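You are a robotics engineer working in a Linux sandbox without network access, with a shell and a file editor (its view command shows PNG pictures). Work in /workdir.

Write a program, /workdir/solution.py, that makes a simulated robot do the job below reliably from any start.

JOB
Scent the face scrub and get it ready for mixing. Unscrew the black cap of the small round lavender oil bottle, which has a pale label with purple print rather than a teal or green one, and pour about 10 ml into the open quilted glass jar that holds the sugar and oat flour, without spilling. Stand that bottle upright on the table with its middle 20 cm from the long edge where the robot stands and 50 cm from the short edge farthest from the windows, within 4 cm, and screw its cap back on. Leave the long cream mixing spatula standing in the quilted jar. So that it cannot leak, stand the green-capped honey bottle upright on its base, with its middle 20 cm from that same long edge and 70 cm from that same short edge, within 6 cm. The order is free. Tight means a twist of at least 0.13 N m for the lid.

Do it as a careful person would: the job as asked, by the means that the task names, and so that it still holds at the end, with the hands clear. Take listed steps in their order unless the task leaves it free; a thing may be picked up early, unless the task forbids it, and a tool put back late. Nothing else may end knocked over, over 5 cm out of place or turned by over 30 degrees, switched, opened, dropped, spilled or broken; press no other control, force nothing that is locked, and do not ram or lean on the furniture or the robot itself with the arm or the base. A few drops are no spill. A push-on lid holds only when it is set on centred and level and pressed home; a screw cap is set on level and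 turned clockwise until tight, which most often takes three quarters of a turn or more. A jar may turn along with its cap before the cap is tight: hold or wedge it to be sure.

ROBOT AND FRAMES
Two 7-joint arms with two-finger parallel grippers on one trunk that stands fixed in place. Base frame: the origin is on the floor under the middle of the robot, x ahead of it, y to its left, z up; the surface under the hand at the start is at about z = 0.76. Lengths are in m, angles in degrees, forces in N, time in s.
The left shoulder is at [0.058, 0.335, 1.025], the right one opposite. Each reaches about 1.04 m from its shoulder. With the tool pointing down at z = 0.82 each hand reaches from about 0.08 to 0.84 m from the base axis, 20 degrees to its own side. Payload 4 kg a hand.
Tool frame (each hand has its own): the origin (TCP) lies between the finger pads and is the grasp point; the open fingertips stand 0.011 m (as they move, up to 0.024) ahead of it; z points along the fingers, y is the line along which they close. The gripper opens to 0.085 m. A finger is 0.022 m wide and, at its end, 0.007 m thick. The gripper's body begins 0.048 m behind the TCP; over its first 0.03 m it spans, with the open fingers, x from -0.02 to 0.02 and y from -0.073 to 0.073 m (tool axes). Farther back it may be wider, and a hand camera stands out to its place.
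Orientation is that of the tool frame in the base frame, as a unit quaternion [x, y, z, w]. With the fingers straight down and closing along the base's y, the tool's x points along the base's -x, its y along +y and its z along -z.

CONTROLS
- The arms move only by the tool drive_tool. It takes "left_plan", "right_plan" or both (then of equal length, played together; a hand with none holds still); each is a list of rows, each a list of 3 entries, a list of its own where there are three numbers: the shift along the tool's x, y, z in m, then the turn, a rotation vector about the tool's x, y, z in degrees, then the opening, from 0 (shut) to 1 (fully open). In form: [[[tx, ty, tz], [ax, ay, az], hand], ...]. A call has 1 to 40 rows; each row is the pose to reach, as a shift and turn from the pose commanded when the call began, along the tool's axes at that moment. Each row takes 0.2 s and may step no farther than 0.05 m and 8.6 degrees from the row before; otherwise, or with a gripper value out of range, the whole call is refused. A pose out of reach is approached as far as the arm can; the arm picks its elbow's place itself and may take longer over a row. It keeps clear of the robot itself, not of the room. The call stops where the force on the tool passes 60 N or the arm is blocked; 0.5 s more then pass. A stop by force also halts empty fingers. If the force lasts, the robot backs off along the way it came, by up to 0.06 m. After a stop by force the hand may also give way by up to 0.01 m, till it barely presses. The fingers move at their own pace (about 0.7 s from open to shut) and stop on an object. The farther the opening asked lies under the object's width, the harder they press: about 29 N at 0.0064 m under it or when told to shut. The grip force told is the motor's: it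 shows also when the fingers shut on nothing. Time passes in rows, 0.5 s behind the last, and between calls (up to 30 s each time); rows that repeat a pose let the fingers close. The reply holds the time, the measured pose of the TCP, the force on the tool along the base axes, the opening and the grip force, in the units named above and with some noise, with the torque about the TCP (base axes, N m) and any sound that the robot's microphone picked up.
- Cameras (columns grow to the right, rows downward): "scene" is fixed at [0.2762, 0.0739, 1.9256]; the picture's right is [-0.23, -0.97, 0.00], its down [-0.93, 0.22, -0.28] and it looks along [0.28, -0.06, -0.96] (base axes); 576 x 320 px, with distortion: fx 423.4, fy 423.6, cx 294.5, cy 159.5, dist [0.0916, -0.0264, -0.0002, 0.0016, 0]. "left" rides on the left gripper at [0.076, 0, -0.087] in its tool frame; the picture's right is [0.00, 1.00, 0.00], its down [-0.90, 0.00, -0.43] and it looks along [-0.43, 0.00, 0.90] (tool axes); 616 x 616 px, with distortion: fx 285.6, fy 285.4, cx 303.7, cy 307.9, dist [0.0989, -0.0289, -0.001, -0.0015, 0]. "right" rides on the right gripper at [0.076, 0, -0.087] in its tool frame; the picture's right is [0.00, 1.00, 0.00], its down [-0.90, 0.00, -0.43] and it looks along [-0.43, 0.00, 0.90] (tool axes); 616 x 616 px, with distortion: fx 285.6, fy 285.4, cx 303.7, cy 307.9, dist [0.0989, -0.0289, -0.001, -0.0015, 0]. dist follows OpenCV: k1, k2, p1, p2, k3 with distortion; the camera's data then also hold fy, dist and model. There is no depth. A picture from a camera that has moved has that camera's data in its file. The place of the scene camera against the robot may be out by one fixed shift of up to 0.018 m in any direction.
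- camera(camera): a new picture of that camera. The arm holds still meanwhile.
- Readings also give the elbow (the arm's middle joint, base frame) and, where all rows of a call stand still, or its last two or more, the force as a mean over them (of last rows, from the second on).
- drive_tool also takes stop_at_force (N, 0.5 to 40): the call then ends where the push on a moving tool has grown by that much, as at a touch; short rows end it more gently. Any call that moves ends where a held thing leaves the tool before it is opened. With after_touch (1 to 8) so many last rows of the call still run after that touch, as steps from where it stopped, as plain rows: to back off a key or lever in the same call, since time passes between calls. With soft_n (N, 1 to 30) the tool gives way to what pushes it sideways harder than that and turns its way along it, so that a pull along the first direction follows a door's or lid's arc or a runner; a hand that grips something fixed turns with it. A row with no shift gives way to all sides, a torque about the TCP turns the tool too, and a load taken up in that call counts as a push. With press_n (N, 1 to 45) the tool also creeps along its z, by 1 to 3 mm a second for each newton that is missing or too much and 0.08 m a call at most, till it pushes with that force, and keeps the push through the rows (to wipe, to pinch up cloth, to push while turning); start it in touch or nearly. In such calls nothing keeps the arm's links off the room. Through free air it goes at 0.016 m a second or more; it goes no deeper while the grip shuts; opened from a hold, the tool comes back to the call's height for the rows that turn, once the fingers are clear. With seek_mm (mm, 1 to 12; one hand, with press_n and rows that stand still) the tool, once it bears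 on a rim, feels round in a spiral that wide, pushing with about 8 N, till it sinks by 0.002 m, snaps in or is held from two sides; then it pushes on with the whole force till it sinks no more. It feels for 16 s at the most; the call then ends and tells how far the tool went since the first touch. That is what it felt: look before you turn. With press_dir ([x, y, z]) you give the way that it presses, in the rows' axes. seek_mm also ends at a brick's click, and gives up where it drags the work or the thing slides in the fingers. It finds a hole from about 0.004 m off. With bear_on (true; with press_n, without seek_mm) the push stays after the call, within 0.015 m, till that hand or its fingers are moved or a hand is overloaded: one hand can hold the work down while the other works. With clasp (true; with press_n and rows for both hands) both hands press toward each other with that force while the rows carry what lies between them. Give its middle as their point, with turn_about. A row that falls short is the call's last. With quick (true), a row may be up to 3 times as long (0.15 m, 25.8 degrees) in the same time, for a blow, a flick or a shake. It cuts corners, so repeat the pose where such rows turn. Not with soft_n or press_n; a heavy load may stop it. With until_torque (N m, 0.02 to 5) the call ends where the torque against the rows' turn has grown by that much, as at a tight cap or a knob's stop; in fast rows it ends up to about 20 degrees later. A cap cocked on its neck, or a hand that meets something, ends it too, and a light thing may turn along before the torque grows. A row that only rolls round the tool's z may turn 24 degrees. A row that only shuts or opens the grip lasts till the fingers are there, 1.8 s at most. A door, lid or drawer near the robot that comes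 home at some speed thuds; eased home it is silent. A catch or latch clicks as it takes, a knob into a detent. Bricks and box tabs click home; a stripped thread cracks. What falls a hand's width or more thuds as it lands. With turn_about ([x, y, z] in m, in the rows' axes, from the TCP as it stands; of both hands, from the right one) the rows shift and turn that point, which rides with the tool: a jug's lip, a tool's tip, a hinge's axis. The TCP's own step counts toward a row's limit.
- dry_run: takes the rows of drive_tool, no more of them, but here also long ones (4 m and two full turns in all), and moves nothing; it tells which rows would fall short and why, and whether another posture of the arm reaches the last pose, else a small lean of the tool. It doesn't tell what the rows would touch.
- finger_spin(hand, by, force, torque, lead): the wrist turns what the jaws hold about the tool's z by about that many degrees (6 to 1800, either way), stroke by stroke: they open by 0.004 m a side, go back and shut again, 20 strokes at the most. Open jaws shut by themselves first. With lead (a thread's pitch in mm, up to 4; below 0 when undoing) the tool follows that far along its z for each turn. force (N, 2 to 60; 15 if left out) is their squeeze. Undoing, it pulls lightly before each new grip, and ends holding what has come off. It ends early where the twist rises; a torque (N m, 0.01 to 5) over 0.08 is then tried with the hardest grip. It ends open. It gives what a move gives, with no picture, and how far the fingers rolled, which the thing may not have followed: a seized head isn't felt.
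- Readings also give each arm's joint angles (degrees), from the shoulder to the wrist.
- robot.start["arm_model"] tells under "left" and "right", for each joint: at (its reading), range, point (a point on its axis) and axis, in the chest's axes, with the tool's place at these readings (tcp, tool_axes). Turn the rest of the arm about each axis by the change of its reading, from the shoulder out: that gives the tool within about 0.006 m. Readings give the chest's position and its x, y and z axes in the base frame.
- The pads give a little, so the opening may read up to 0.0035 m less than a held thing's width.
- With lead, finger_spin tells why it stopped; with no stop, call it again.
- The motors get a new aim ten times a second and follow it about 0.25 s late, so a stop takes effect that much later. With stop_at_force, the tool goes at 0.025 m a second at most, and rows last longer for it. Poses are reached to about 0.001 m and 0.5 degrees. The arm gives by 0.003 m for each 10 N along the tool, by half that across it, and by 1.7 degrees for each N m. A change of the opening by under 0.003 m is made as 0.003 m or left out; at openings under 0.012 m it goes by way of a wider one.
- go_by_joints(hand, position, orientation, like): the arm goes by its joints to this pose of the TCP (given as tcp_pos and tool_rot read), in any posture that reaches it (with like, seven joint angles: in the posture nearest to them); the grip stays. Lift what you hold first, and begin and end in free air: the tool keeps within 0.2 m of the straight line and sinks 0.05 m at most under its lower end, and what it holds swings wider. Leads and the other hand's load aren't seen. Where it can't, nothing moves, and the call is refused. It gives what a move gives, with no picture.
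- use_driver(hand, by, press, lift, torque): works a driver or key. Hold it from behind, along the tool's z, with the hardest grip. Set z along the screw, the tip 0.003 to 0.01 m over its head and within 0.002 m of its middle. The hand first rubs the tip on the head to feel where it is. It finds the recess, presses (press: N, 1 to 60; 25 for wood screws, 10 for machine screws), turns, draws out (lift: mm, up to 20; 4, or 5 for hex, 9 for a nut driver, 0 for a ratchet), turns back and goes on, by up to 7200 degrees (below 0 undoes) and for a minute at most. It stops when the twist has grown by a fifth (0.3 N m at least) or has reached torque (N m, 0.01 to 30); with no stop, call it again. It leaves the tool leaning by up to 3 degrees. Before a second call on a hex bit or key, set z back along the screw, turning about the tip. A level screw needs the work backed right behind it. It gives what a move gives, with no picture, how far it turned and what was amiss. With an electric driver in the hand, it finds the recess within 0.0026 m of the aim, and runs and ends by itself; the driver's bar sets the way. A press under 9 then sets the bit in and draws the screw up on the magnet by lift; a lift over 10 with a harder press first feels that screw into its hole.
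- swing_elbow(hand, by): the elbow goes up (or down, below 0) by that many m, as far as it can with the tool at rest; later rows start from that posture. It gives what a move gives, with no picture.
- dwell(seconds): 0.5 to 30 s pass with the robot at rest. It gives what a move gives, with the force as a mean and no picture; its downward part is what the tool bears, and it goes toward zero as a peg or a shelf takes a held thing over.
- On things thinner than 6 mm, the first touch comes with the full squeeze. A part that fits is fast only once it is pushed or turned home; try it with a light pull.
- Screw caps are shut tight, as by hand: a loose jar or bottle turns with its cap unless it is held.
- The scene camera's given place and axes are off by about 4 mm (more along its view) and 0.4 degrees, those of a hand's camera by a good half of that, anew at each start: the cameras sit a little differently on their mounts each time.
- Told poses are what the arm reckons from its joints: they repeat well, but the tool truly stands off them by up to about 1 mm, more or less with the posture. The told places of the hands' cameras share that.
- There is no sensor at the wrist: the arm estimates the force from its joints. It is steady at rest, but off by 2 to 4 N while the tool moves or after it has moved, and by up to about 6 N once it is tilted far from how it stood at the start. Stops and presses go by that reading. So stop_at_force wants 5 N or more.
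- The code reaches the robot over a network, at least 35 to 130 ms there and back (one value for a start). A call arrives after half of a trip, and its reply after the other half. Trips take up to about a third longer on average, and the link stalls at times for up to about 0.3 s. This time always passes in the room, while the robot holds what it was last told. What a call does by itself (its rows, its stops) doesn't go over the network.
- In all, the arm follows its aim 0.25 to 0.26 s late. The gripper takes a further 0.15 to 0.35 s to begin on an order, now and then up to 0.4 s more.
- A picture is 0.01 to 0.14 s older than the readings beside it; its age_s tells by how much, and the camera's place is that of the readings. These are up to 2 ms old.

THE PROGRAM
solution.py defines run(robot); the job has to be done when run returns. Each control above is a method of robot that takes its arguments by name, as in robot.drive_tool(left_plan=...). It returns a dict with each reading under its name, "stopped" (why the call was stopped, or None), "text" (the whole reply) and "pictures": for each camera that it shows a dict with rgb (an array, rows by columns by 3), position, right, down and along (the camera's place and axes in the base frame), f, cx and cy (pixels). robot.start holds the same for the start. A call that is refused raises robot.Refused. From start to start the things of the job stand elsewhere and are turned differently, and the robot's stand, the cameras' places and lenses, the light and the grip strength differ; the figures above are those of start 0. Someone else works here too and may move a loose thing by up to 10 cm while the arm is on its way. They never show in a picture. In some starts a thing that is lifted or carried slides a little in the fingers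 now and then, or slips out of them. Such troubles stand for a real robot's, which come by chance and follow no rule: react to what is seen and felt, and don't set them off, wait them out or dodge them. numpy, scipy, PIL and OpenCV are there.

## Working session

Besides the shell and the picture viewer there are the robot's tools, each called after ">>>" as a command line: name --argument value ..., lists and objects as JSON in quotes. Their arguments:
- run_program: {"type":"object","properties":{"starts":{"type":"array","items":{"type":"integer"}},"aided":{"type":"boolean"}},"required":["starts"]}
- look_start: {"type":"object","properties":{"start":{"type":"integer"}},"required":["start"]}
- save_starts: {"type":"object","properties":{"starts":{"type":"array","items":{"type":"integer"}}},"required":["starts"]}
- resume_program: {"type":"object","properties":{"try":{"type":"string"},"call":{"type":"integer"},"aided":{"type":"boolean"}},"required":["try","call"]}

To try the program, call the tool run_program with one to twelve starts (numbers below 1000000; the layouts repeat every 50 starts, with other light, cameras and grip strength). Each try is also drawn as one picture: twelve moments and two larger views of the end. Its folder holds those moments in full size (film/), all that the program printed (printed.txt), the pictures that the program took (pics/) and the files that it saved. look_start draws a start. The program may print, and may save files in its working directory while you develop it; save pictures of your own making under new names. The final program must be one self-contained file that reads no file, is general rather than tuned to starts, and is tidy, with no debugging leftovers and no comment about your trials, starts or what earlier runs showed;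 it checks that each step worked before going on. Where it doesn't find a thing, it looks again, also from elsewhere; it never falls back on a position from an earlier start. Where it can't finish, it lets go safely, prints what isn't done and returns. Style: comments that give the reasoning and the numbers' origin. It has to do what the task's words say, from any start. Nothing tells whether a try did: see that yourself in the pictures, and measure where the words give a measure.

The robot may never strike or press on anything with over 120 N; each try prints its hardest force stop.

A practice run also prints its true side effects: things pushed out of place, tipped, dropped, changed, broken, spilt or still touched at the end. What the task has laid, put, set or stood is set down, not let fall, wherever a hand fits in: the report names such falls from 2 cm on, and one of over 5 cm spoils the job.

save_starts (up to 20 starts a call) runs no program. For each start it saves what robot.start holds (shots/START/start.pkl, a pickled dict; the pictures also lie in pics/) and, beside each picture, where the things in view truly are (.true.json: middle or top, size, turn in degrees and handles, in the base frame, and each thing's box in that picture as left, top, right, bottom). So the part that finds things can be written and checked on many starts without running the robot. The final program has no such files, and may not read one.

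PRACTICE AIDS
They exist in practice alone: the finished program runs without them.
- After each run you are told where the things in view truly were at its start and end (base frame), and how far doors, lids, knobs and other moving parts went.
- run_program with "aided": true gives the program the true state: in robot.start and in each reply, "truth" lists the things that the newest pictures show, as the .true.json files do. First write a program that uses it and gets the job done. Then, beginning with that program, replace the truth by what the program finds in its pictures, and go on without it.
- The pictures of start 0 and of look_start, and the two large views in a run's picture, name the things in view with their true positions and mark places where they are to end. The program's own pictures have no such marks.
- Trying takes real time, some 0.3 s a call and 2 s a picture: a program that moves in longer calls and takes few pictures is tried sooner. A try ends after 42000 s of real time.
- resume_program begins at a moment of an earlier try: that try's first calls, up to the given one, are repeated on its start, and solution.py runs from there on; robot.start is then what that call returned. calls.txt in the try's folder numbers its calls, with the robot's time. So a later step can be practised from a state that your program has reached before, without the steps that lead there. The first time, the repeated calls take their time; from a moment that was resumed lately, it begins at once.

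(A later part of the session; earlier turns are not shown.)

```bash
cd /workdir && N=120 python dev/rep.py 024 | head -150
```

```text
024_start3 ml 25.3 15.9 spin -371 264
024_start4 ml 25.3 15.2 spin -371 265
024_start5 ml 25.4 15.9 spin -371 249
      #22 held oil [-5, 0, 13] +1° w0.0233
      #93 heard: thud | stopped in row 9 (right hand): the held thing left the tool; the commanded pose is now the measured one
      #95 held spatula [71, -9, 198] +0° w0.0000
      #96 >> Trying to stand the spatula in the jar: the spatula slipped out of the fingers.
024_start10 ml 25.4 16.1 spin -371 265
      #151 held honey [-18, 1, 16] -23° w0.0736
      #153 held honey [-18, 0, 15] +22° w0.0736
024_start11 ml 25.4 15.0 spin -371 265
      #55 held_looks [20, 0, 1] a[0.0, 5.3, 0.0] err[0, 0, -1] t5
      #118 spatula n1 NONE
      #134 spatula n1 NONE
      #140 spatula n2 NONE
      #143 spatula n3 NONE
      #146 spatula n3 NONE
      #146 spatula n4 NONE
      #149 spatula n3 NONE
      #149 spatula n5 NONE
      #151 spatula n3 NONE
      #151 spatula n6 NONE
      #154 spatula n3 NONE
      #154 spatula n7 NONE
      #158 >> Trying to stand the spatula in the jar: the spatula was not between the fingers in six approaches.
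      #170 spatula n1 NONE
      #175 spatula n2 NONE
      #178 spatula n3 NONE
      #183 spatula n1 NONE
      #199 spatula n1 NONE
      #205 spatula n2 NONE
      #208 spatula n3 NONE
      #211 spatula n3 NONE
      #211 spatula n4 NONE
      #214 spatula n3 NONE
      #214 spatula n5 NONE
      #216 spatula n3 NONE
      #216 spatula n6 NONE
      #219 spatula n3 NONE
      #219 spatula n7 NONE
      #225 spatula n1 NONE
      #230 spatula n2 NONE
      #233 spatula n3 NONE
      #236 spatula n3 NONE
      #236 spatula n4 NONE
      #239 spatula n3 NONE
      #239 spatula n5 NONE
      #245 spatula n1 NONE
      #245 >> Trying to stand the spatula in the jar: the spatula was not between the fingers in six approaches.
      #251 spatula n2 NONE
      #254 spatula n3 NONE
      #257 spatula n3 NONE
      #257 spatula n4 NONE
      #260 spatula n3 NONE
      #260 spatula n5 NONE
      #262 spatula n3 NONE
      #262 spatula n6 NONE
      #265 spatula n3 NONE
      #265 spatula n7 NONE
      #270 spatula n1 NONE
      #275 spatula n2 NONE
      #278 spatula n3 NONE
      #281 spatula n3 NONE
      #281 spatula n4 NONE
      #284 spatula n3 NONE
      #284 spatula n5 NONE
      #286 spatula n3 NONE
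      #286 spatula n6 NONE
      #289 spatula n3 NONE
      #289 spatula n7 NONE
      #306 spatula n1 NONE
      #311 spatula n2 NONE
      #314 spatula n3 NONE
      #317 spatula n3 NONE
      #317 spatula n4 NONE
      #320 spatula n3 NONE
      #320 spatula n5 NONE
      #324 spatula n1 NONE
      #332 spatula n1 NONE
      #332 >> Trying to stand the spatula in the jar: the spatula was not between the fingers in six approaches.
      #379 >> Not done: stand the spatula in the jar.
024_start16 ml 25.3 15.9 spin -371 264
      #79 honey n1 [0.712, 0.001, 0.788] up0 err[-4, 10, 0]
      #86 IS_THERE ('honey', False)
      #93 IS_THERE ('honey', False)
024_start17 ml 25.4 15.0 spin -371 265
      #67 held oil [2, 1, 6] +1° w0.0237
024_start21 ml 25.5 15.6 spin -371 265
024_start23 ml 25.3 15.3 spin -381 265
024_start29 ml 25.4 15.2 spin -371 264
024_start33 ml 25.3 15.5 spin -371 264
024_start36 ml 25.2 15.6 spin -371 265
      #8 spatula n4 NONE
      #10 spatula n5 NONE
```

```bash
cd /workdir && wc -l src/*.py && cat src/d_job.py
```

```text
  353 src/a_head.py
  453 src/b_see.py
   18 src/b_stub.py
  134 src/c_move.py
  853 src/d_job.py
   42 src/x_scale.py
   28 src/y_collect.py
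   79 src/z_dev.py
 1960 total


# ---------------------------------------------------------------------------- handling

BALLS = {
    'oil': np.r_[rod([0.012, 0, 0], [0.045, 0, 0], OIL_RADIUS + 0.001), rod([0.06, 0, 0], [0.072, 0, 0], 0.011)],
    'spatula': rod([-SPATULA_HALF, 0, 0], [SPATULA_HALF, 0, 0], 0.004),
    'honey': np.r_[rod([-0.065, -0.011, 0], [0.015, -0.011, 0], HONEY_THICK / 2),
                   rod([-0.065, 0.011, 0], [0.015, 0.011, 0], HONEY_THICK / 2),
                   rod([0.045, 0, 0], [0.085, 0, 0], 0.02)],
}

# The opening on the way to a thing, and the least and greatest width that show it is held.
Grip = namedtuple('Grip', 'opening least most')
BY_CAP, BY_NECK, BY_BODY = Grip(0.55, 0.020, 0.027), Grip(0.55, 0.015, 0.023), Grip(0.82, 0.028, 0.034)
BY_HANDLE, BY_FLANKS = Grip(0.4, 0.006, 0.020), Grip(1.0, 0.060, 0.080)

# Places from which the hands' cameras cover the table: (side, TCP, azimuth, dip).
OUTLOOKS = ((-1, (0.42, -0.30, 1.10), 0, 70), (-1, (0.52, -0.14, 1.08), 0, 42),
            (1, (0.40, 0.45, 1.10), 0, 95), (1, (0.46, 0.30, 1.06), 0, 48))
MORE_OUTLOOKS = ((1, (0.38, 0.55, 1.18), 0, 100), (-1, (0.55, -0.40, 1.04), 0, 55),
                 (1, (0.55, 0.40, 1.04), -10, 65), (-1, (0.60, -0.10, 1.04), 10, 60),
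                 (1, (0.45, 0.15, 1.08), -10, 75), (-1, (0.40, -0.10, 1.08), 0, 90))


def azimuth_of_pose(pose):
    """The azimuth that aim() takes for these axes."""
    return azimuth_of(pose.axes[:, 1]) + 90


def posts_of(name, pose):
    if name == 'jar':
        return [(*pose.place[:2], JAR_RADIUS, TABLE + JAR_HEIGHT)]
    return [(x, y, radius, z + radius) for x, y, z, radius in carried(pose, BALLS[name])]


class Transfer:
    """A plan to take a thing and carry it. The hold is the tool's pose in the thing's frame."""

    def __init__(self, arm, name, grip, pose, hold, key):
        self.arm, self.name, self.grip, self.hold, self.key = arm, name, grip, hold, key
        self.grasp, self.load = pose * hold, carried(hold.inverse(), BALLS[name])
        self.empty = hand_balls(grip.opening * FULL_OPENING)
        self.laden = np.r_[hand_balls((grip.least + grip.most) / 2), self.load]
        self.legs = self.path = self.down = self.leave = self.way = None
        self.trail = []

    def via(self, hover, path, down, leave, margin):
        """Hover that far behind the grasp, follow the path, set down, and leave by those poses."""
        self.path, self.down, self.leave, touches = path, down, leave, (self.name,)
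        self.legs = [Leg([self.grasp.backed(hover), self.grasp], self.empty, touches, margin=margin),
                     Leg(path[:1], self.laden, touches, margin=margin),
                     Leg(path[1:] + [down], self.laden, touches, margin=max(margin, 0.008)),
                     Leg(leave, self.empty, touches, margin=0.008)]
        return self


class Handler(Workspace):
    """Finds things, takes them and puts them down, and keeps track of where they are."""

    def __init__(self, robot):
        super().__init__(robot)
        self.corner = None
        self.places = {}        # each thing's likeliest pose
        self.unsure = {'jar', 'oil', 'spatula', 'honey'}
        self.lookalikes = []    # the places of the other small bottles
        self.in_hand = {}       # for each arm, the transfer that it is carrying out

    def look(self, arm, at_load=False):
        view = View(self.robot.camera(camera=arm.name)['pictures'][arm.name], arm)
        if not at_load:
            other = self.other(arm)
            view.hide_balls(other.whole(other.joints, other.shape()))
            if arm.load is not None:
                view.hide_balls(carried(arm.pose, arm.load))
        return view

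    def look_from(self, arm, poses):
        """A view from the first of the poses that the hand can get to, or None."""
        other = self.other(arm)
        if other.load is None and apart(other.pose.place, poses[0].place) < 0.35:
            self.park(other)
        return self.look(arm) if self.try_to_go(arm, poses) else None

    def views_of_table(self, outlooks):
        for side, place, azimuth, dip in outlooks:
            arm = self.left if side > 0 else self.right
            view = arm.load is None and self.look_from(arm, [Pose(place, aim(azimuth, dip))])
            if view:
                if dip < 50:    # the pads then stand out against the table
                    calibrate(arm, view)
                yield view

    def views_of(self, place, arms):
        """Views of a place from several sides. A hand that holds the open bottle stays fairly level."""
        for skew, arm in itertools.product((0, 35, -35), arms):
            dips = (55, 40, 75) if arm.load is None else (35, 25)
            view = self.look_from(arm, [Pose(over(place, 0.03), aim(arm.bearing(place) + skew, dip)).backed(distance)
                                        for distance, dip in itertools.product((0.28, 0.36, 0.45, 0.2), dips)])
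            if view:
                yield view

    def note(self, name, pose, sure=True):
        """Keep where a thing is, and the posts that the arms have to go around."""
        self.places[name], self.posts[name] = pose, posts_of(name, pose)
        self.unsure = self.unsure - {name} if sure else self.unsure | {name}

    def see(self, name, views, anywhere=False):
        """Find a thing in the views, near its last place unless told otherwise. Gives its pose or None."""
        pose = find(name, views, self.corner, None if anywhere else self.places[name], self.lookalikes)
        if pose is None:
            self.unsure.add(name)
        else:
            self.note(name, pose)
        return pose

    def survey(self):
        views = list(self.views_of_table(OUTLOOKS))
        for more in itertools.chain([[]], ([view] for view in self.views_of_table(MORE_OUTLOOKS))):
            views += more
            self.corner = self.corner or find_corner(views)
            if self.corner and all([self.see(name, views, anywhere=True) for name in sorted(self.unsure)]):
                break
        if self.corner is None:
            raise Trouble('the corner of the table was not seen')
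        oil = self.places.get('oil')
        self.lookalikes = [pose.place for score, pose in sightings(views, KINDS['oil'][0], self.corner)
                           if score > 0.28 and oil is not None and apart(pose.place, oil.place) > 0.03]
        self.posts['bottles'] = [(x, y, 0.02, TABLE + 0.1) for x, y, _ in self.lookalikes]

    def search(self, name, arms):
        """Look at a thing's last place from several sides, and then over the whole table."""
        views, last = [], self.places.get(name)
        close = self.views_of(last.place, sorted(arms, key=lambda arm: apart(arm.shoulder, last.place))) if last else []
        for view in itertools.chain(close, self.views_of_table(OUTLOOKS + MORE_OUTLOOKS)):
            views.append(view)
            if (last and len(views) > 1 and self.see(name, views[-3:])
                    or len(views) > 3 and self.see(name, views, anywhere=True)):
                return
        raise Trouble(f'the {name} was seen from none of {len(views)} places')

    def place_of(self, name):
        if name in self.unsure:
            self.search(name, [arm for arm in (self.left, self.right) if arm.load is None])
        return self.places[name]

    def take(self, name, make_plans):
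        """Bring a hand over a thing, look again, and grip it once it is where the plan expects it."""
        doubted = None
        for _ in range(6):
            pose = self.place_of(name)
            plan = self.choose(make_plans(pose), near=True)
            if plan is None:
                raise Trouble(f'no hand can take the {name} at {pose.place.round(2)}')
            arm = plan.arm
            self.travel(plan, plan.grip.opening)
            seen = self.see(name, [self.look(arm)])
            if seen is None or not seen.is_near(pose, 0.012, 8):
                continue
            plan = self.choose((fresh for fresh in make_plans(seen) if fresh.key == plan.key), near=True)
            if plan is None or len(plan.way) > 1:
                continue
            hover = plan.legs[0].poses[0]
            arm.move(hover)
            # The thing may be moved even now. If only the close view doubts it, that counts once.
            if self.descend(plan) and (is_there(name, self.look(arm), seen)
                                       or doubted is not None and apart(doubted.place, seen.place) < 0.005):
                arm.grip(0)
                if arm.holds(plan.grip):
                    arm.load, self.in_hand[arm] = plan.load, plan
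                    del self.posts[name]
                    return plan
                arm.grip(plan.grip.opening)
            doubted = seen
            arm.move(hover, step=0.015)
            self.see(name, [self.look(arm)])
        raise Trouble(f'the {name} was not between the fingers in six approaches')

    @staticmethod
    def descend(plan):
        """Go down to the grasp, and tell whether the way was free."""
        arm = plan.arm
        if plan.name != 'spatula':
            return not arm.move(plan.grasp, step=0.01, touch=8)
        # It is so thin that the tips must all but touch the table: feel for the table, then
        # rise by the 0.001 m that the tips advance as they shut and 0.001 m more.
        arm.move(plan.grasp.raised(0.008), step=0.01, touch=8)
        felt = arm.move(plan.grasp.raised(-0.006), step=0.0015, touch=6)
        free = felt and arm.pose.place[2] < plan.grasp.place[2] + 0.004
        arm.move(arm.pose.raised(0.002))
        return free

    def check_hold(self, plan):
        """If the thing has left the fingers, note that it is somewhere below them."""
        arm = plan.arm
        if not arm.holds(plan.grip):
            self.note(plan.name, Pose(over(arm.pose.place, 0.02), aim(0, 90)), sure=False)
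            del self.in_hand[arm]
            arm.grip(plan.grip.opening)
            raise Trouble(f'the {plan.name} slipped out of the fingers')

    def carry(self, plan, poses, **pace):
        """Carry a thing through the poses, feeling after each that it is still there."""
        for pose in poses:
            plan.trail.append(plan.arm.pose)
            try:
                plan.arm.move(pose, **pace)
            except Trouble:
                plan.arm.grip(0)        # fingers that have lost their load need time to shut
                self.check_hold(plan)
                raise
            self.check_hold(plan)

    def set_down(self, plan, slack=0.025):
        """Lower what is held until it bears, which is within the slack if it has only slid. Then let go."""
        arm, bottom = plan.arm, plan.down.raised(-0.025)
        arm.move(bottom, step=0.002, touch=6)
        if arm.pose.place[2] > plan.down.place[2] + 0.004:
            # The force is only an estimate and may have misled; a support is felt a second time.
            arm.move(bottom, step=0.002, touch=6)
        self.check_hold(plan)
        offset = arm.pose.place - plan.down.place
        if offset[2] > slack:
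            raise Trouble(f'the {plan.name} met something {offset[2]:.3f} m above its place')
        del self.in_hand[arm]
        self.note(plan.name, plan.down * plan.hold.inverse(), sure=False)
        arm.grip(plan.grip.opening)
        arm.move(*[pose.moved(offset) for pose in plan.leave], step=0.015)

    def put_back(self, plan):
        """Return a thing the way it came."""
        plan.arm.move(*plan.trail[:0:-1], plan.grasp.raised(0.025), step=0.025, swing=6)
        plan.down, plan.leave = plan.grasp, [plan.grasp.backed(0.07)]
        self.set_down(plan, np.inf)

    def goals(self, name):
        """The place that the task gives, then places around it well within its tolerance."""
        inward, along, tolerance = GOALS[name]
        middle = self.corner.carry([inward, -along, 0.0])
        return [middle] + [middle + heading(angle) * tolerance / 2 for angle in (180, 90, 135, 45, 225, 0, 270)]

    def is_at_goal(self, name):
        return (name not in self.unsure and stands(self.places[name])
                and apart(self.places[name].place, self.goals(name)[0]) < GOALS[name][2] * 0.75)


# ----------------------------------------------------------------------------- bottles

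CAP_GRIP = 0.086            # the TCP over the oil bottle's base: the tips just pass the cap's foot

# How a bottle is gripped to stand it up: the grip, the x of its base, half its thickness, how far
# the TCP stays short of its axis, the x at which to grip, and the hand's dips once it stands.
Flanks = namedtuple('Flanks', 'grip base half short alongs dips')
FLANKS = {'honey': Flanks(BY_FLANKS, HONEY_BASE, HONEY_THICK / 2, 0.005, (0.0, 0.015), (20, 12, 30)),
          'oil': Flanks(BY_BODY, 0.0, OIL_RADIUS, 0.012, (0.032,), (32, 40))}


def cap_hold(lean):
    """A deep hold on the cap. The hand leans about the line between the pads, so they lie flat on it."""
    return Pose([0.074, 0, 0], pitch(90 - lean)).backed(0.007)


class Bottles(Handler):
    """Carries the oil bottle by its cap, and stands up bottles that lie."""

    def hanging_plans(self, arms, bottle, targets):
        """Take the standing oil bottle by its cap to one of the target poses."""
        for target, arm, lean, skew in itertools.product(targets, arms, (0, 7, 14, 21, 28), (0, 20, -20, 40, -40)):
            start = Pose(bottle.place, aim(arm.bearing(bottle.place) + skew, 0))
            plan = Transfer(arm, 'oil', BY_CAP, start, cap_hold(lean), (arm.name, lean, skew, *target.place))
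            down = target * plan.hold
            path = [self.cruising(plan.grasp, plan.laden), self.cruising(down, plan.laden), down.raised(0.025)]
            yield plan.via(0.065, path, down, [down.backed(0.065)], 0.003)

    def flank_plans(self, name, bottle, may_stand=True):
        """Grip a bottle across its width, bring it low over the table to its goal and pitch it up.

        To end above the table, the hand must dip past the vertical over a lying bottle, which
        needs more reach than a far one allows. That one is first laid down at the goal.
        """
        flanks = FLANKS[name]
        stages = (True,) if stands(bottle) else (True, False) if may_stand else (False,)
        for goal, final, margin in itertools.product(self.goals(name), stages, (0.012, 0.003)):
            extras = flanks.dips if final else (0, -8, -15, -22, -30, 15)
            rolls = (0, 180) if stands(bottle) else (0,) if final else (0, 12, -12)
            for roll, along, extra, arm in itertools.product(rolls, flanks.alongs, extras, (self.right, self.left)):
                hold = Pose([along, 0, -flanks.short], turn([roll % 180 and roll, 0, 0]) @ pitch(extra))
                start = bottle * Pose([0, 0, 0], turn([180 * (roll == 180), 0, 0]))
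< truncated lines 298-561 >
...ays so."""
        self.full = self.full or self.volume(0.062)
        if self.full is None:
            raise Trouble('the level of the oil does not show')
        tilt = EMPTY_TILT - (self.full - DOSE) / ML_PER_DEGREE
        for _ in range(3):
            self.pour(tilt)
            # A level that has sunk behind the label is low enough.
            self.poured = self.full - (self.volume(0.052) or self.full - DOSE)
            if self.poured > ENOUGH:
                return
            tilt += min(3.0, (DOSE - self.poured) / ML_PER_DEGREE)

    def meet(self):
        if not self.holder.pose.is_near(self.meeting, 0.02, 5):
            self.go(self.holder, self.meeting)

    def recap(self):
        """Set the cap on the neck, let it feel its way down, and turn it until it is tight."""
        capper = self.capper
        self.meet()
        for _ in range(3):
            if not capper.holds(BY_CAP):
                raise Trouble('the cap slipped out of the fingers')
            self.measure_hold()
            seated = self.seated()
            on_rim = seated.backed(MOUTH - CAP_FOOT)
            capper.move(on_rim.backed(0.04))
            capper.move(on_rim.backed(0.005), step=0.01, touch=8)
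            capper.drive([[[0, 0, 0], [0, 0, 0], 0]] * 3, press_n=8, seek_mm=6)
            # On the thread it stands 0.003 m high; on the rim 0.015 m.
            if seated.inverse().carry(capper.pose.place)[2] < -0.009:
                capper.move(capper.pose.backed(0.04), step=0.015)
                continue
            # Twice the 0.13 N m that count as tight. A cocked cap binds within the first half turn.
            reply = self.spin(by=720, force=30, torque=0.3)
            capper.grip(BY_CAP.opening)
            capper.roll_to(seated.axes)
            capper.move(seated)
            self.capped = 'rose to the torque' in reply['text'] and abs(reply['fingers rolled']) > 180
            if self.capped:
                return
            capper.grip(0)
            if not self.unscrew():
                break
        raise Trouble('the cap did not go on tight')

    def hand_back(self):
        """The capper takes the bottle, by its cap or else by its neck, and stands it at its goal."""
        holder, capper = self.holder, self.capper
        if capper.load is not None and capper.holds(BY_CAP):
            self.lay_cap_down()
        capper.grip(BY_CAP.opening)
        self.meet()
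        deep = self.seated().backed(-0.005)
        capper.move(*[deep.backed(0.05)] * (not capper.pose.is_near(deep, 0.02, 10)), deep, step=0.025)
        capper.grip(0)
        grip = BY_CAP if capper.holds(BY_CAP) else BY_NECK
        if not capper.holds(grip):
            raise Trouble('the bottle could not be taken back from the holding hand')
        hold = cap_hold(0)
        plan = Transfer(capper, 'oil', grip, capper.pose * hold.inverse(), hold, None)
        capper.load, self.in_hand[capper] = plan.load, plan
        plan.grasp = Pose(self.goals('oil')[0], aim(holder.side * 20, 0)) * hold     # where to put it back
        holder.grip(BY_BODY.opening)
        holder.move(holder.pose.backed(0.10), holder.pose.backed(0.10).moved([0, holder.side * 0.2, 0.08]))
        downs = [Pose(goal, aim(holder.side * 20, 0)) * hold for goal in self.goals('oil')]
        choice = self.choose(SimpleNamespace(arm=capper, legs=[Leg([down.raised(0.03), down], plan.laden)])
                             for down in downs)
        if choice is None:
            raise Trouble('there is no clear way to the place for the oil bottle')
        plan.down = choice.legs[0].poses[1]
        plan.leave = [plan.down.backed(0.065)]
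        self.carry(plan, [pose for pose, _ in choice.way], step=0.025)
        self.set_down(plan)
        self.see('oil', [self.look(capper)])

    def lay_cap_down(self):
        """Put a cap that would not go on beside the bottle's goal, open side down."""
        capper = self.capper
        down = Pose(over(self.goals('oil')[0] + [-0.06, capper.side * 0.08, 0], CAP_GRIP - CAP_FOOT + 0.003),
                    aim(capper.side * -20, 90))
        self.go(capper, down.raised(0.03))
        capper.move(down.raised(-0.01), step=0.002, touch=6)
        capper.grip(BY_CAP.opening)
        capper.move(self.cruising(down, capper.shape(), 0.12))

    def scent(self):
        """Open the bottle, pour and shut it; whatever happens, it is stood up afterwards."""
        if not stands(self.place_of('oil')):
            self.shift_bottle('oil')
            return
        self.choose_holder()
        self.hand_over()
        try:
            self.uncap()
            try:
                self.dose()
            finally:
                if self.holder.holds(BY_BODY):
                    self.recap()
        finally:
            if self.holder.holds(BY_BODY):
                self.hand_back()
            else:
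                self.note('oil', Pose(over(self.holder.pose.place, 0.02), aim(0, 90)), sure=False)


# ------------------------------------------------------------- the spatula and the whole

def spatula_hold(along, extra, roll=0.0, yaw=0.0):
    """The tool's pose on the spatula: the lowest corner of the shut tips is level with its underside."""
    axes = turn([0, 0, yaw]) @ pitch(extra) @ turn([roll, 0, 0])
    tip = axes[:, 2] * fingertip(0.013)
    corner = 0.011 * abs(axes[2, 0]) + 0.0135 * abs(axes[2, 1])
    return Pose([along, 0, SPATULA_THICK / 2 - corner] - tip, axes)


TASKS = {'pour': 'pour 10 ml of the lavender oil into the jar', 'cap': 'screw the cap on tight',
         'oil': 'stand the lavender bottle at its place', 'spatula': 'stand the spatula in the jar',
         'honey': 'stand the honey bottle at its place'}


class Job(Scenting):
    def __init__(self, robot):
        super().__init__(robot)
        self.in_jar = False

    def jar_plans(self, spatula):
        """Pinch the handle, pitch the hand up so that the blade hangs, and lower it into the jar.

        The hand dips past the vertical at the grasp by as much as it dips under the horizontal
        at the jar.
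        """
        jar = self.places['jar'].place
        arms = sorted((self.right, self.left), key=lambda arm: apart(arm.shoulder, spatula.place))
        for roll, arm, extra, skew in itertools.product((0, 6, -6, 12, -12), arms, (15, 8, 25),
                                                        (0, 20, -20, 40, -40, 60)):
            plan = Transfer(arm, 'spatula', BY_HANDLE, spatula, spatula_hold(0.045, extra, roll),
                            (arm.name, roll, extra, skew))
            plan.hold = spatula_hold(0.045, extra)      # lifted, it lies flat on the pads
            bearing, lifted = arm.bearing(jar), self.cruising(plan.grasp, plan.laden)
            inward, outward = (Pose(over(arm.shoulder + heading(bearing) * reach, height), aim(bearing, dip + extra))
                               for reach, height, dip in ((0.5, 0.24, 90), (0.62, 0.28, 0)))
            down = Pose(over(jar, SPATULA_HALF + 0.008), aim(bearing + skew, 0)) * plan.hold
            path = [lifted, *by_quarters(lifted, inward), outward, down.raised(JAR_HEIGHT + 0.025)]
            plan.via(0.075, path, down, [down.backed(0.06), down.backed(0.09).raised(0.05)], 0.004)
            plan.legs[2:3] = [plan.legs[2]._replace(poses=path[1:]), Leg([down], hand_balls(0.013), ('spatula',))]
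            yield plan

    def relay_plans(self, spatula):
        """Lay the spatula down near the front edge, where it is in easier reach."""
        arms = sorted((self.right, self.left), key=lambda arm: apart(arm.shoulder, spatula.place))
        for roll, arm, extra, yaw, along, place, swing in itertools.product(
                (0, 7, -7, 14, -14), arms, (0, -15, -30, -42), (0, 180), (0.0, 0.045, -0.035), (0.88, 1.05), (0, 45, -45)):
            plan = Transfer(arm, 'spatula', BY_HANDLE, spatula, spatula_hold(along, extra, roll, yaw),
                            (arm.name, roll, extra, yaw, along, place, swing))
            target = Pose(self.corner.carry([0.18, -place, SPATULA_THICK / 2]), aim(azimuth_of_pose(spatula) + swing, 90))
            if apart(target.place, spatula.place) > 0.05:
                down = target * plan.hold
                path = [self.cruising(plan.grasp, plan.laden), self.cruising(down, plan.laden), down.raised(0.02)]
                plan.via(0.075, path, down, [down.backed(0.075)], 0.004)
                plan.legs[2] = plan.legs[2]._replace(margin=0.02)
                yield plan

    def spatula_plans(self, spatula):
        return itertools.chain(self.jar_plans(spatula), self.relay_plans(spatula))

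    def follow_jar(self, plan):
        """Let the other hand see where the jar is now, and aim the plan there. Tells whether it has moved."""
        watcher, before = self.other(plan.arm), self.places['jar']
        if not self.see('jar', [self.look(watcher)]):
            self.search('jar', [watcher])
        if apart(self.places['jar'].place, before.place) < 0.012:
            self.note('jar', before)        # the closer views before were the better ones
            return False
        shift = self.places['jar'].place - before.place
        plan.down, *plan.leave = (pose.moved(shift) for pose in [plan.down, *plan.leave])
        return True

    def lower_into_jar(self, plan):
        """The hand hides the jar from its own camera, so the other hand watches until the blade is inside."""
        arm = plan.arm
        next(self.views_of(self.places['jar'].place, [self.other(arm)]), None)
        for _ in range(4):
            if not self.follow_jar(plan):
                arm.move(plan.down.raised(0.05), step=0.005, touch=6)
                self.check_hold(plan)
                if not self.follow_jar(plan):
                    return
            top = plan.down.raised(JAR_HEIGHT + 0.025)
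            rise = arm.pose.raised(top.place[2] - arm.pose.place[2])
            if not self.works(arm, arm.joints, [Leg([rise, top, plan.down, *plan.leave], hand_balls(0.034), margin=0.008)]):
                self.carry(plan, [rise])
                break
            self.carry(plan, [rise, top], step=0.02)
        raise Trouble('the spatula could not be brought over the jar where that stands now')

    def shift_spatula(self):
        """Stand the spatula in the jar, or else lay it where that can be done next."""
        self.place_of('jar'), self.place_of('spatula')
        self.park_both()
        plan = self.take('spatula', self.spatula_plans)
        self.carry(plan, plan.path, step=0.03, swing=7)
        if not stands(plan.down * plan.hold.inverse()):
            self.set_down(plan)
            self.see('spatula', [self.look(plan.arm)])
            return
        self.lower_into_jar(plan)
        self.set_down(plan, 0.05)
        jar = self.places['jar']
        self.posts['spatula'] = self.spatula_post()
        views = itertools.chain([self.look(plan.arm)], itertools.islice(self.views_of(jar.place, [plan.arm]), 2))
        self.in_jar = any(shows_spatula_in(view, jar) for view in views)
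        if not self.in_jar:
            raise Trouble('the spatula does not show in the jar')

    def spatula_post(self):
        """The spatula in the jar may lean to any side."""
        return [(*self.places['jar'].place[:2], 0.06, TABLE + 0.19)]

    def spatula_comes_first(self):
        """It does if it can be taken now and, standing in the jar, leaves a way to the honey."""
        _, spatula, honey = (self.place_of(name) for name in ('jar', 'spatula', 'honey'))
        self.park_both()
        if not self.choose(self.spatula_plans(spatula)):
            return False
        lying = self.posts['spatula']
        self.posts['spatula'] = self.spatula_post()
        leaves_way = self.choose(self.bottle_plans('honey', honey)) is not None
        self.posts['spatula'] = lying
        return leaves_way

    def undone(self):
        done = {'pour': self.poured > ENOUGH, 'cap': self.capped, 'oil': self.is_at_goal('oil'),
                'spatula': self.in_jar, 'honey': self.is_at_goal('honey')}
        return [task for task in done if not done[task]]

    def look_over_bottles(self):
        """A last look, since later steps or other people may have disturbed what stood."""
        self.park_both()
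        middle = (self.goals('oil')[0] + self.goals('honey')[0]) / 2
        views = list(itertools.islice(self.views_of(middle, [self.left, self.right]), 2))
        for name in ('oil', 'honey'):
            if views and self.is_at_goal(name):
                self.see(name, views)

    def let_go(self, arm):
        """Put back what a hand holds. Failing that, lower it as far as it goes and open."""
        try:
            if arm in self.in_hand:
                self.put_back(self.in_hand[arm])
            elif arm is self.capper and arm.load is not None and arm.holds(BY_CAP):
                self.lay_cap_down()
        except Trouble as trouble:
            print(f'While putting it back: {trouble}.')
        if arm.load is not None and arm.width > 0.005:
            arm.move(arm.pose.raised(TABLE + 0.003 - lowest(carried(arm.pose, arm.shape()))), step=0.01, touch=6)
        if arm.opening == 0:
            arm.grip(min(1.0, (arm.width + 0.03) / FULL_OPENING))
        if arm in self.in_hand:
            plan = self.in_hand.pop(arm)
            self.note(plan.name, arm.pose * plan.hold.inverse(), sure=False)

    def work(self):
        """Go on with the first thing that is not done, giving each three chances to go wrong."""
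        self.survey()
        failures, looked_over = dict.fromkeys(TASKS, 0), False
        for _ in range(24):
            # An open bottle whose cap is off the hand is left alone, and oil is not poured past the spatula.
            barred = {'cap'} | ({'pour'} if self.in_jar else set()) | (set() if self.capped else {'pour', 'oil'})
            tasks = [task for task in self.undone() if failures[task] < 3 and task not in barred]
            if not tasks and looked_over:
                return
            task, looked_over = (tasks[0], False) if tasks else ('oil', True)
            try:
                if task == 'spatula' and 'honey' in tasks and not self.spatula_comes_first():
                    task = 'honey'
                if looked_over:
                    self.look_over_bottles()
                elif task == 'pour':
                    self.scent()
                elif task == 'spatula':
                    self.shift_spatula()
                else:
                    self.shift_bottle(task)
            except Trouble as trouble:
                print(f'Trying to {TASKS[task]}: {trouble}.')
                failures[task] += 1
                self.let_go(self.left)
                self.let_go(self.right)


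def run(robot):
    job = Job(robot)
    try:
        job.work()
        job.park_both()
    except (Trouble, robot.Refused) as trouble:
        print(f'Stopping: {trouble}.')
    for task in job.undone():
        print(f'Not done: {TASKS[task]}.')
```

```bash
cd /workdir && sed -n 296,565p src/d_job.py
```

```text
                    yield self.raising(plan, goal, arm.bearing(goal) - arm.side * skew, final, aside, margin)

    @staticmethod
    def raising(plan, goal, azimuth, final, aside, margin):
        """The way of one such plan. The bottle's lowest edge stays 0.03 m over the table."""
        flanks = FLANKS[plan.name]

        def over_goal(dip):
            height = 0.03 - flanks.base * np.cos(np.radians(dip)) + flanks.half * np.sin(np.radians(dip))
            return Pose(over(goal, height), aim(azimuth, dip))

        start, lifted = plan.grasp * plan.hold.inverse(), plan.grasp.raised(0.03)
        dips = (0,) if stands(start) else (90, 60, 30, 0) if final else (90,)
        path = [lifted] + [lifted.moved(start.axes[:, 1] * aside)] * bool(aside)
        path += [over_goal(dip) * plan.hold for dip in dips]
        down = path[-1].raised(-0.03)
        plan.via(0.085, path, down, [down.backed(0.06), down.backed(0.07).raised(0.04)], margin)
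        if not final:
            again = over_goal(90).raised(-0.03) * Pose([flanks.alongs[0], 0, -flanks.short], pitch(flanks.dips[0]))
            plan.legs.append(Leg([again.backed(0.085), again], plan.empty, (plan.name,)))
        return plan

    def bottle_plans(self, name, bottle):
        if name == 'oil' and stands(bottle):
            return self.hanging_plans((self.left, self.right), bottle,
                                      [Pose(goal, aim(0, 0)) for goal in self.goals('oil')])
        return self.flank_plans(name, bottle)

    def shift_bottle(self, name):
        """Stand a bottle at its goal, or else lay it where it can be stood up next."""
        self.place_of(name)
        if self.is_at_goal(name):
            return
        self.park_both()
        plan = self.take(name, lambda bottle: self.bottle_plans(name, bottle))
        self.carry(plan, plan.path, step=0.025, swing=6)
        self.set_down(plan)
        self.see(name, [self.look(plan.arm)])


# ----------------------------------------------------------------------------- the oil

BODY_HOLD = Pose([0.016, 0, -0.005], np.eye(3))     # low on the label, so that the level shows above it

# The bottle retains 0.9 ml less for each degree of tilt, and 15.5 ml at 85 degrees (by weight).
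ML_PER_DEGREE, EMPTY_TILT = 0.9, 85 + 15.5 / 0.9


def pouring_pose(jar, azimuth, dip, side, tilt, hold):
    """The holder's pose for that tilt of the bottle, with the lip as low over the jar as it goes."""
    up = (hold.axes.T @ [1, 0, 0])      # the bottle's axis in the hand, which leans if it has slid
    cos = (np.cos(np.radians(tilt)) + up[2] * np.sin(np.radians(dip))) / (up[0] * np.cos(np.radians(dip)))
    axes = aim(azimuth, dip, side * np.degrees(np.arccos(np.clip(cos, -1, 1)))) @ hold.axes.T
    axis = axes[:, 0]
    lip = axis * MOUTH + unit(axis * axis[2] - UP) * LIP_RADIUS
    # The stream flies on a little, so the lip stays 0.003 m short of the jar's middle.
    bottle = Pose(over(jar, JAR_HEIGHT) - unit(axis * [1, 1, 0]) * 0.003 - lip, axes)
    tool = bottle * hold
    balls = np.r_[carried(tool, hand_balls(0.031)), carried(bottle, BALLS['oil'])]
    rim = np.array([over(jar + heading(angle) * (JAR_RADIUS - 0.003), JAR_HEIGHT) for angle in range(0, 360, 10)])
    reach = (balls[:, 3:] + 0.007) ** 2 - cdist(balls[:, :2], rim[:, :2]) ** 2
    rise = np.where(reach > 0, np.sqrt(np.abs(reach)) + rim[:, 2] - balls[:, 2:3], 0.0)
    return tool.raised(max(rise.max(), 0.008))


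class Scenting(Bottles):
    """One hand, the holder, grips the bottle's body in the air; the capper works the cap."""

    def __init__(self, robot):
        super().__init__(robot)
        self.holder, self.capper = self.right, self.left
        self.meeting = None     # the holder's pose where the hands meet
        self.hold = None        # the holder's pose in the bottle's frame
        self.seat = None        # the capper's pose in the bottle's frame when the cap is on
        self.full = None        # the ml in the bottle before any were poured
        self.poured, self.capped = 0.0, True

    def choose_holder(self):
        """The right hand, unless only the left one reaches the jar."""
        jar = self.place_of('jar')
        for self.holder, self.capper in ((self.right, self.left), (self.left, self.right)):
            if any(self.is_promising(plan.arm, plan.legs) for plan in self.pour_plans(jar, 90, BODY_HOLD)):
                return
        raise Trouble(f'neither hand reaches the jar at {jar.place.round(2)}')

    def meeting_plans(self):
        """The holder points across the robot's front, as its arm cannot fold enough to point ahead."""
        holder = self.holder
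        for height, across in itertools.product((0.125, 0.15, 0.18, 0.24), (0.08, 0.16)):
            tool = Pose(over((0.52, -holder.side * across), height), aim(-holder.side * 70, 0)) * BODY_HOLD
            wait = tool.backed(0.10).moved([0, holder.side * 0.2, 0.08])
            yield SimpleNamespace(arm=holder, legs=[Leg([wait, tool.backed(0.10), tool], hand_balls(0.07),
                                                        ('arm', 'oil'), margin=0.02)])

    def hand_over(self):
        """The capper brings the bottle by its cap, and the holder takes its body."""
        holder, capper = self.holder, self.capper
        self.park(capper)
        plan = self.choose(self.meeting_plans())
        if plan is None:
            raise Trouble('the holding hand has no way to a meeting place')
        self.travel(plan, BY_BODY.opening)
        _, standoff, self.meeting = plan.legs[0].poses
        # The two pairs of pads stand crosswise, so each centres the bottle for the other.
        bottle = Pose((self.meeting * BODY_HOLD.inverse()).place, aim(holder.side * 20, 0))
        plan = self.take('oil', lambda pose: self.hanging_plans([capper], pose, [bottle] * stands(pose)))
        self.carry(plan, plan.path[:1] + [plan.down], step=0.025)
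        holder.move(standoff)
        wanted = bottle.carry([0.03, 0, 0])
        for _ in range(4):
            hold = fit_in_hand(self.look(holder, at_load=True), hanging_looks, capper.pose, plan.hold)
            if hold is None:
                raise Trouble('the bottle was not seen under the hand that carries it')
            # It may have slid; the capper makes up for that, since the holder must not grip askew.
            error = wanted - (capper.pose * hold.inverse()).carry([0.03, 0, 0])
            if np.linalg.norm(error) < 0.003:
                break
            self.carry(plan, [capper.pose.moved(error)])
        holder.move(self.meeting, step=0.02)
        holder.settle(self.meeting)
        holder.grip(0)
        if not holder.holds(BY_BODY):
            holder.grip(BY_BODY.opening)
            holder.move(standoff)
            raise Trouble('the holding hand did not get the bottle')
        del self.in_hand[capper]
        self.hold, holder.load = BODY_HOLD, carried(BODY_HOLD.inverse(), BALLS['oil'])
        self.seat = (holder.pose * BODY_HOLD.inverse()).inverse() * bottle * Pose([CAP_GRIP, 0, 0], pitch(90))
        capper.grip(BY_CAP.opening)

    def seated(self):
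        """The capper's pose when it has the cap, screwed on, between its pads."""
        return self.holder.pose * self.hold.inverse() * self.seat

    def check_bottle(self):
        if not self.holder.holds(BY_BODY):
            raise Trouble('the oil bottle slipped out of the holding hand')

    def measure_hold(self):
        """See how the open bottle sits in the holder now. Gives the view, or None if it does not show."""
        self.check_bottle()
        view = self.look(self.holder, at_load=True)
        hold = fit_in_hand(view, held_looks, view.tool, self.hold)
        if hold is None:
            return None
        self.hold, self.holder.load = hold, carried(hold.inverse(), BALLS['oil'])
        return view

    def spin(self, **how):
        """The thread's pitch is 0.003 m, and the cap goes on or off in three quarters of a turn."""
        return self.capper.read(self.robot.finger_spin(hand=self.capper.name, lead=3 * np.sign(how['by']), **how))

    def unscrew(self):
        """Take the cap off and lift it clear; tells whether it came."""
        capper = self.capper
        for force in (30, 45, 60):
            came = 'come off' in self.spin(by=-720, force=force)['text']
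            if came:
                self.capped, capper.opening = False, 0
                capper.load = rod([0, 0, 0.012], [0, 0, 0.014], CAP_RADIUS)
                capper.move(capper.pose.backed(0.04), step=0.015)
            else:
                capper.grip(BY_CAP.opening)
            capper.roll_to(self.seated().axes)
            if came:
                return True
        return False

    def uncap(self):
        capper, seated = self.capper, self.seated()
        capper.move(seated.backed(0.01), seated, step=0.015, swing=5)
        capper.grip(0)
        if not capper.holds(BY_CAP):
            raise Trouble(f'the fingers shut to {capper.width:.3f} m, which is not the cap')
        if not self.unscrew():
            raise Trouble('the cap did not come off')
        # The seat is kept against the bottle as the camera shows it, so that errors of the fit cancel.
        self.measure_hold()
        self.seat = (self.holder.pose * self.hold.inverse()).inverse() * seated
        capper.move(capper.pose.moved([0, capper.side * 0.28, 0.05]))

    def volume(self, highest):
        """The ml in the bottle, or None. Where the level does not show, other backgrounds are tried."""
        views, holds = [], []
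        for swing in (0, 15, -15):
            turned = Pose(self.meeting.place, turn(UP * swing) @ self.meeting.axes)
            if self.try_to_go(self.holder, [turned]):
                self.robot.dwell(seconds=1.0)       # for the oil to come to rest
                view = self.measure_hold()
                if view:
                    views, holds = views + [view], holds + [self.hold]
                    level = oil_level(views, holds, highest)
                    if level:
                        return oil_below(level)
        return None

    def pour_plans(self, jar, tilt, hold):
        """The holder points at the jar and rolls about its own axis, which costs no reach."""
        holder = self.holder
        shape = np.r_[hand_balls(0.031), carried(hold.inverse(), BALLS['oil'])]
        for skew, dip, side in itertools.product((0, 20, -20, 40, -40, 60, -60), (12, 20), (-1, 1)):
            azimuth = holder.bearing(jar.place) + skew
            # Nothing runs yet at 28 degrees short of the last tilt, as the dose takes 11 of them.
            poses = [pouring_pose(jar.place, azimuth, dip, side * holder.side, angle, hold)
                     for angle in tilt - np.arange(40, -1, -2)]
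            hover = poses[0].raised(0.035)
            stage = self.cruising(Pose(hover.backed(0.08).place, aim(azimuth, dip)), shape)
            yield SimpleNamespace(arm=holder, key=(skew, dip, side), stage=stage, hover=hover,
                                  dry=poses[:7], wet=poses[7:], legs=[Leg([stage, hover], shape), Leg(poses, shape, ('jar',))])

    def look_and_replan(self, plan, tilt):
        """The same plan for the bottle and the jar as they are seen now; None if the jar has gone."""
        before = self.places['jar']
        self.measure_hold()
        seen = self.see('jar', [self.look(self.holder)])
        if seen is None or apart(seen.place, before.place) > 0.02:
            return None
        return next(fresh for fresh in self.pour_plans(seen, tilt, self.hold) if fresh.key == plan.key)

    def aim_at_jar(self, tilt):
        """Bring the lip over the jar, short of pouring. Gives the plan, or None to begin anew."""
        holder = self.holder
        if 'jar' in self.unsure:
            self.search('jar', [holder])
        first = self.choose(self.pour_plans(self.places['jar'], tilt, self.hold))
        if first is None:
            raise Trouble('the holding hand cannot reach the jar')
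        self.travel(first)
        holder.move(first.hover, swing=6)
        # The jar may be moved and the bottle may slide, so both are seen again at the last moment.
        plan = self.look_and_replan(first, tilt)
        if plan:
            holder.move(*plan.dry[::2], step=0.015)
        for _ in range(3):
            plan = plan and self.look_and_replan(plan, tilt)
            if plan:
                if holder.pose.is_near(plan.dry[-1], 0.005, 3):
                    return plan
                holder.move(plan.dry[-1], step=0.015)
        holder.move(holder.pose.raised(0.03), first.hover, first.stage, swing=6)
        return None

    def pour(self, tilt):
        holder = self.holder
        plan = next(filter(None, (self.aim_at_jar(tilt) for _ in range(4))), None)
        if plan is None:
            raise Trouble('the jar was never where the bottle was aimed')
        try:
            # 2 degrees a row: brisk enough that the oil leaves the lip instead of running down the neck.
            holder.move(*plan.wet)
            self.robot.dwell(seconds=2.5)
            self.poured = DOSE
        finally:
            holder.move(*(plan.dry + plan.wet)[-3::-2], plan.hover, plan.stage)

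    def dose(self):
        """Pour to the tilt that leaves 10 ml less, and tilt a little farther if the level says so."""
        self.full = self.full or self.volume(0.062)
        if self.full is None:
            raise Trouble('the level of the oil does not show')
        tilt = EMPTY_TILT - (self.full - DOSE) / ML_PER_DEGREE
        for _ in range(3):
            self.pour(tilt)
            # A level that has sunk behind the label is low enough.
            self.poured = self.full - (self.volume(0.052) or self.full - DOSE)
            if self.poured > ENOUGH:
                return
            tilt += min(3.0, (DOSE - self.poured) / ML_PER_DEGREE)

    def meet(self):
```

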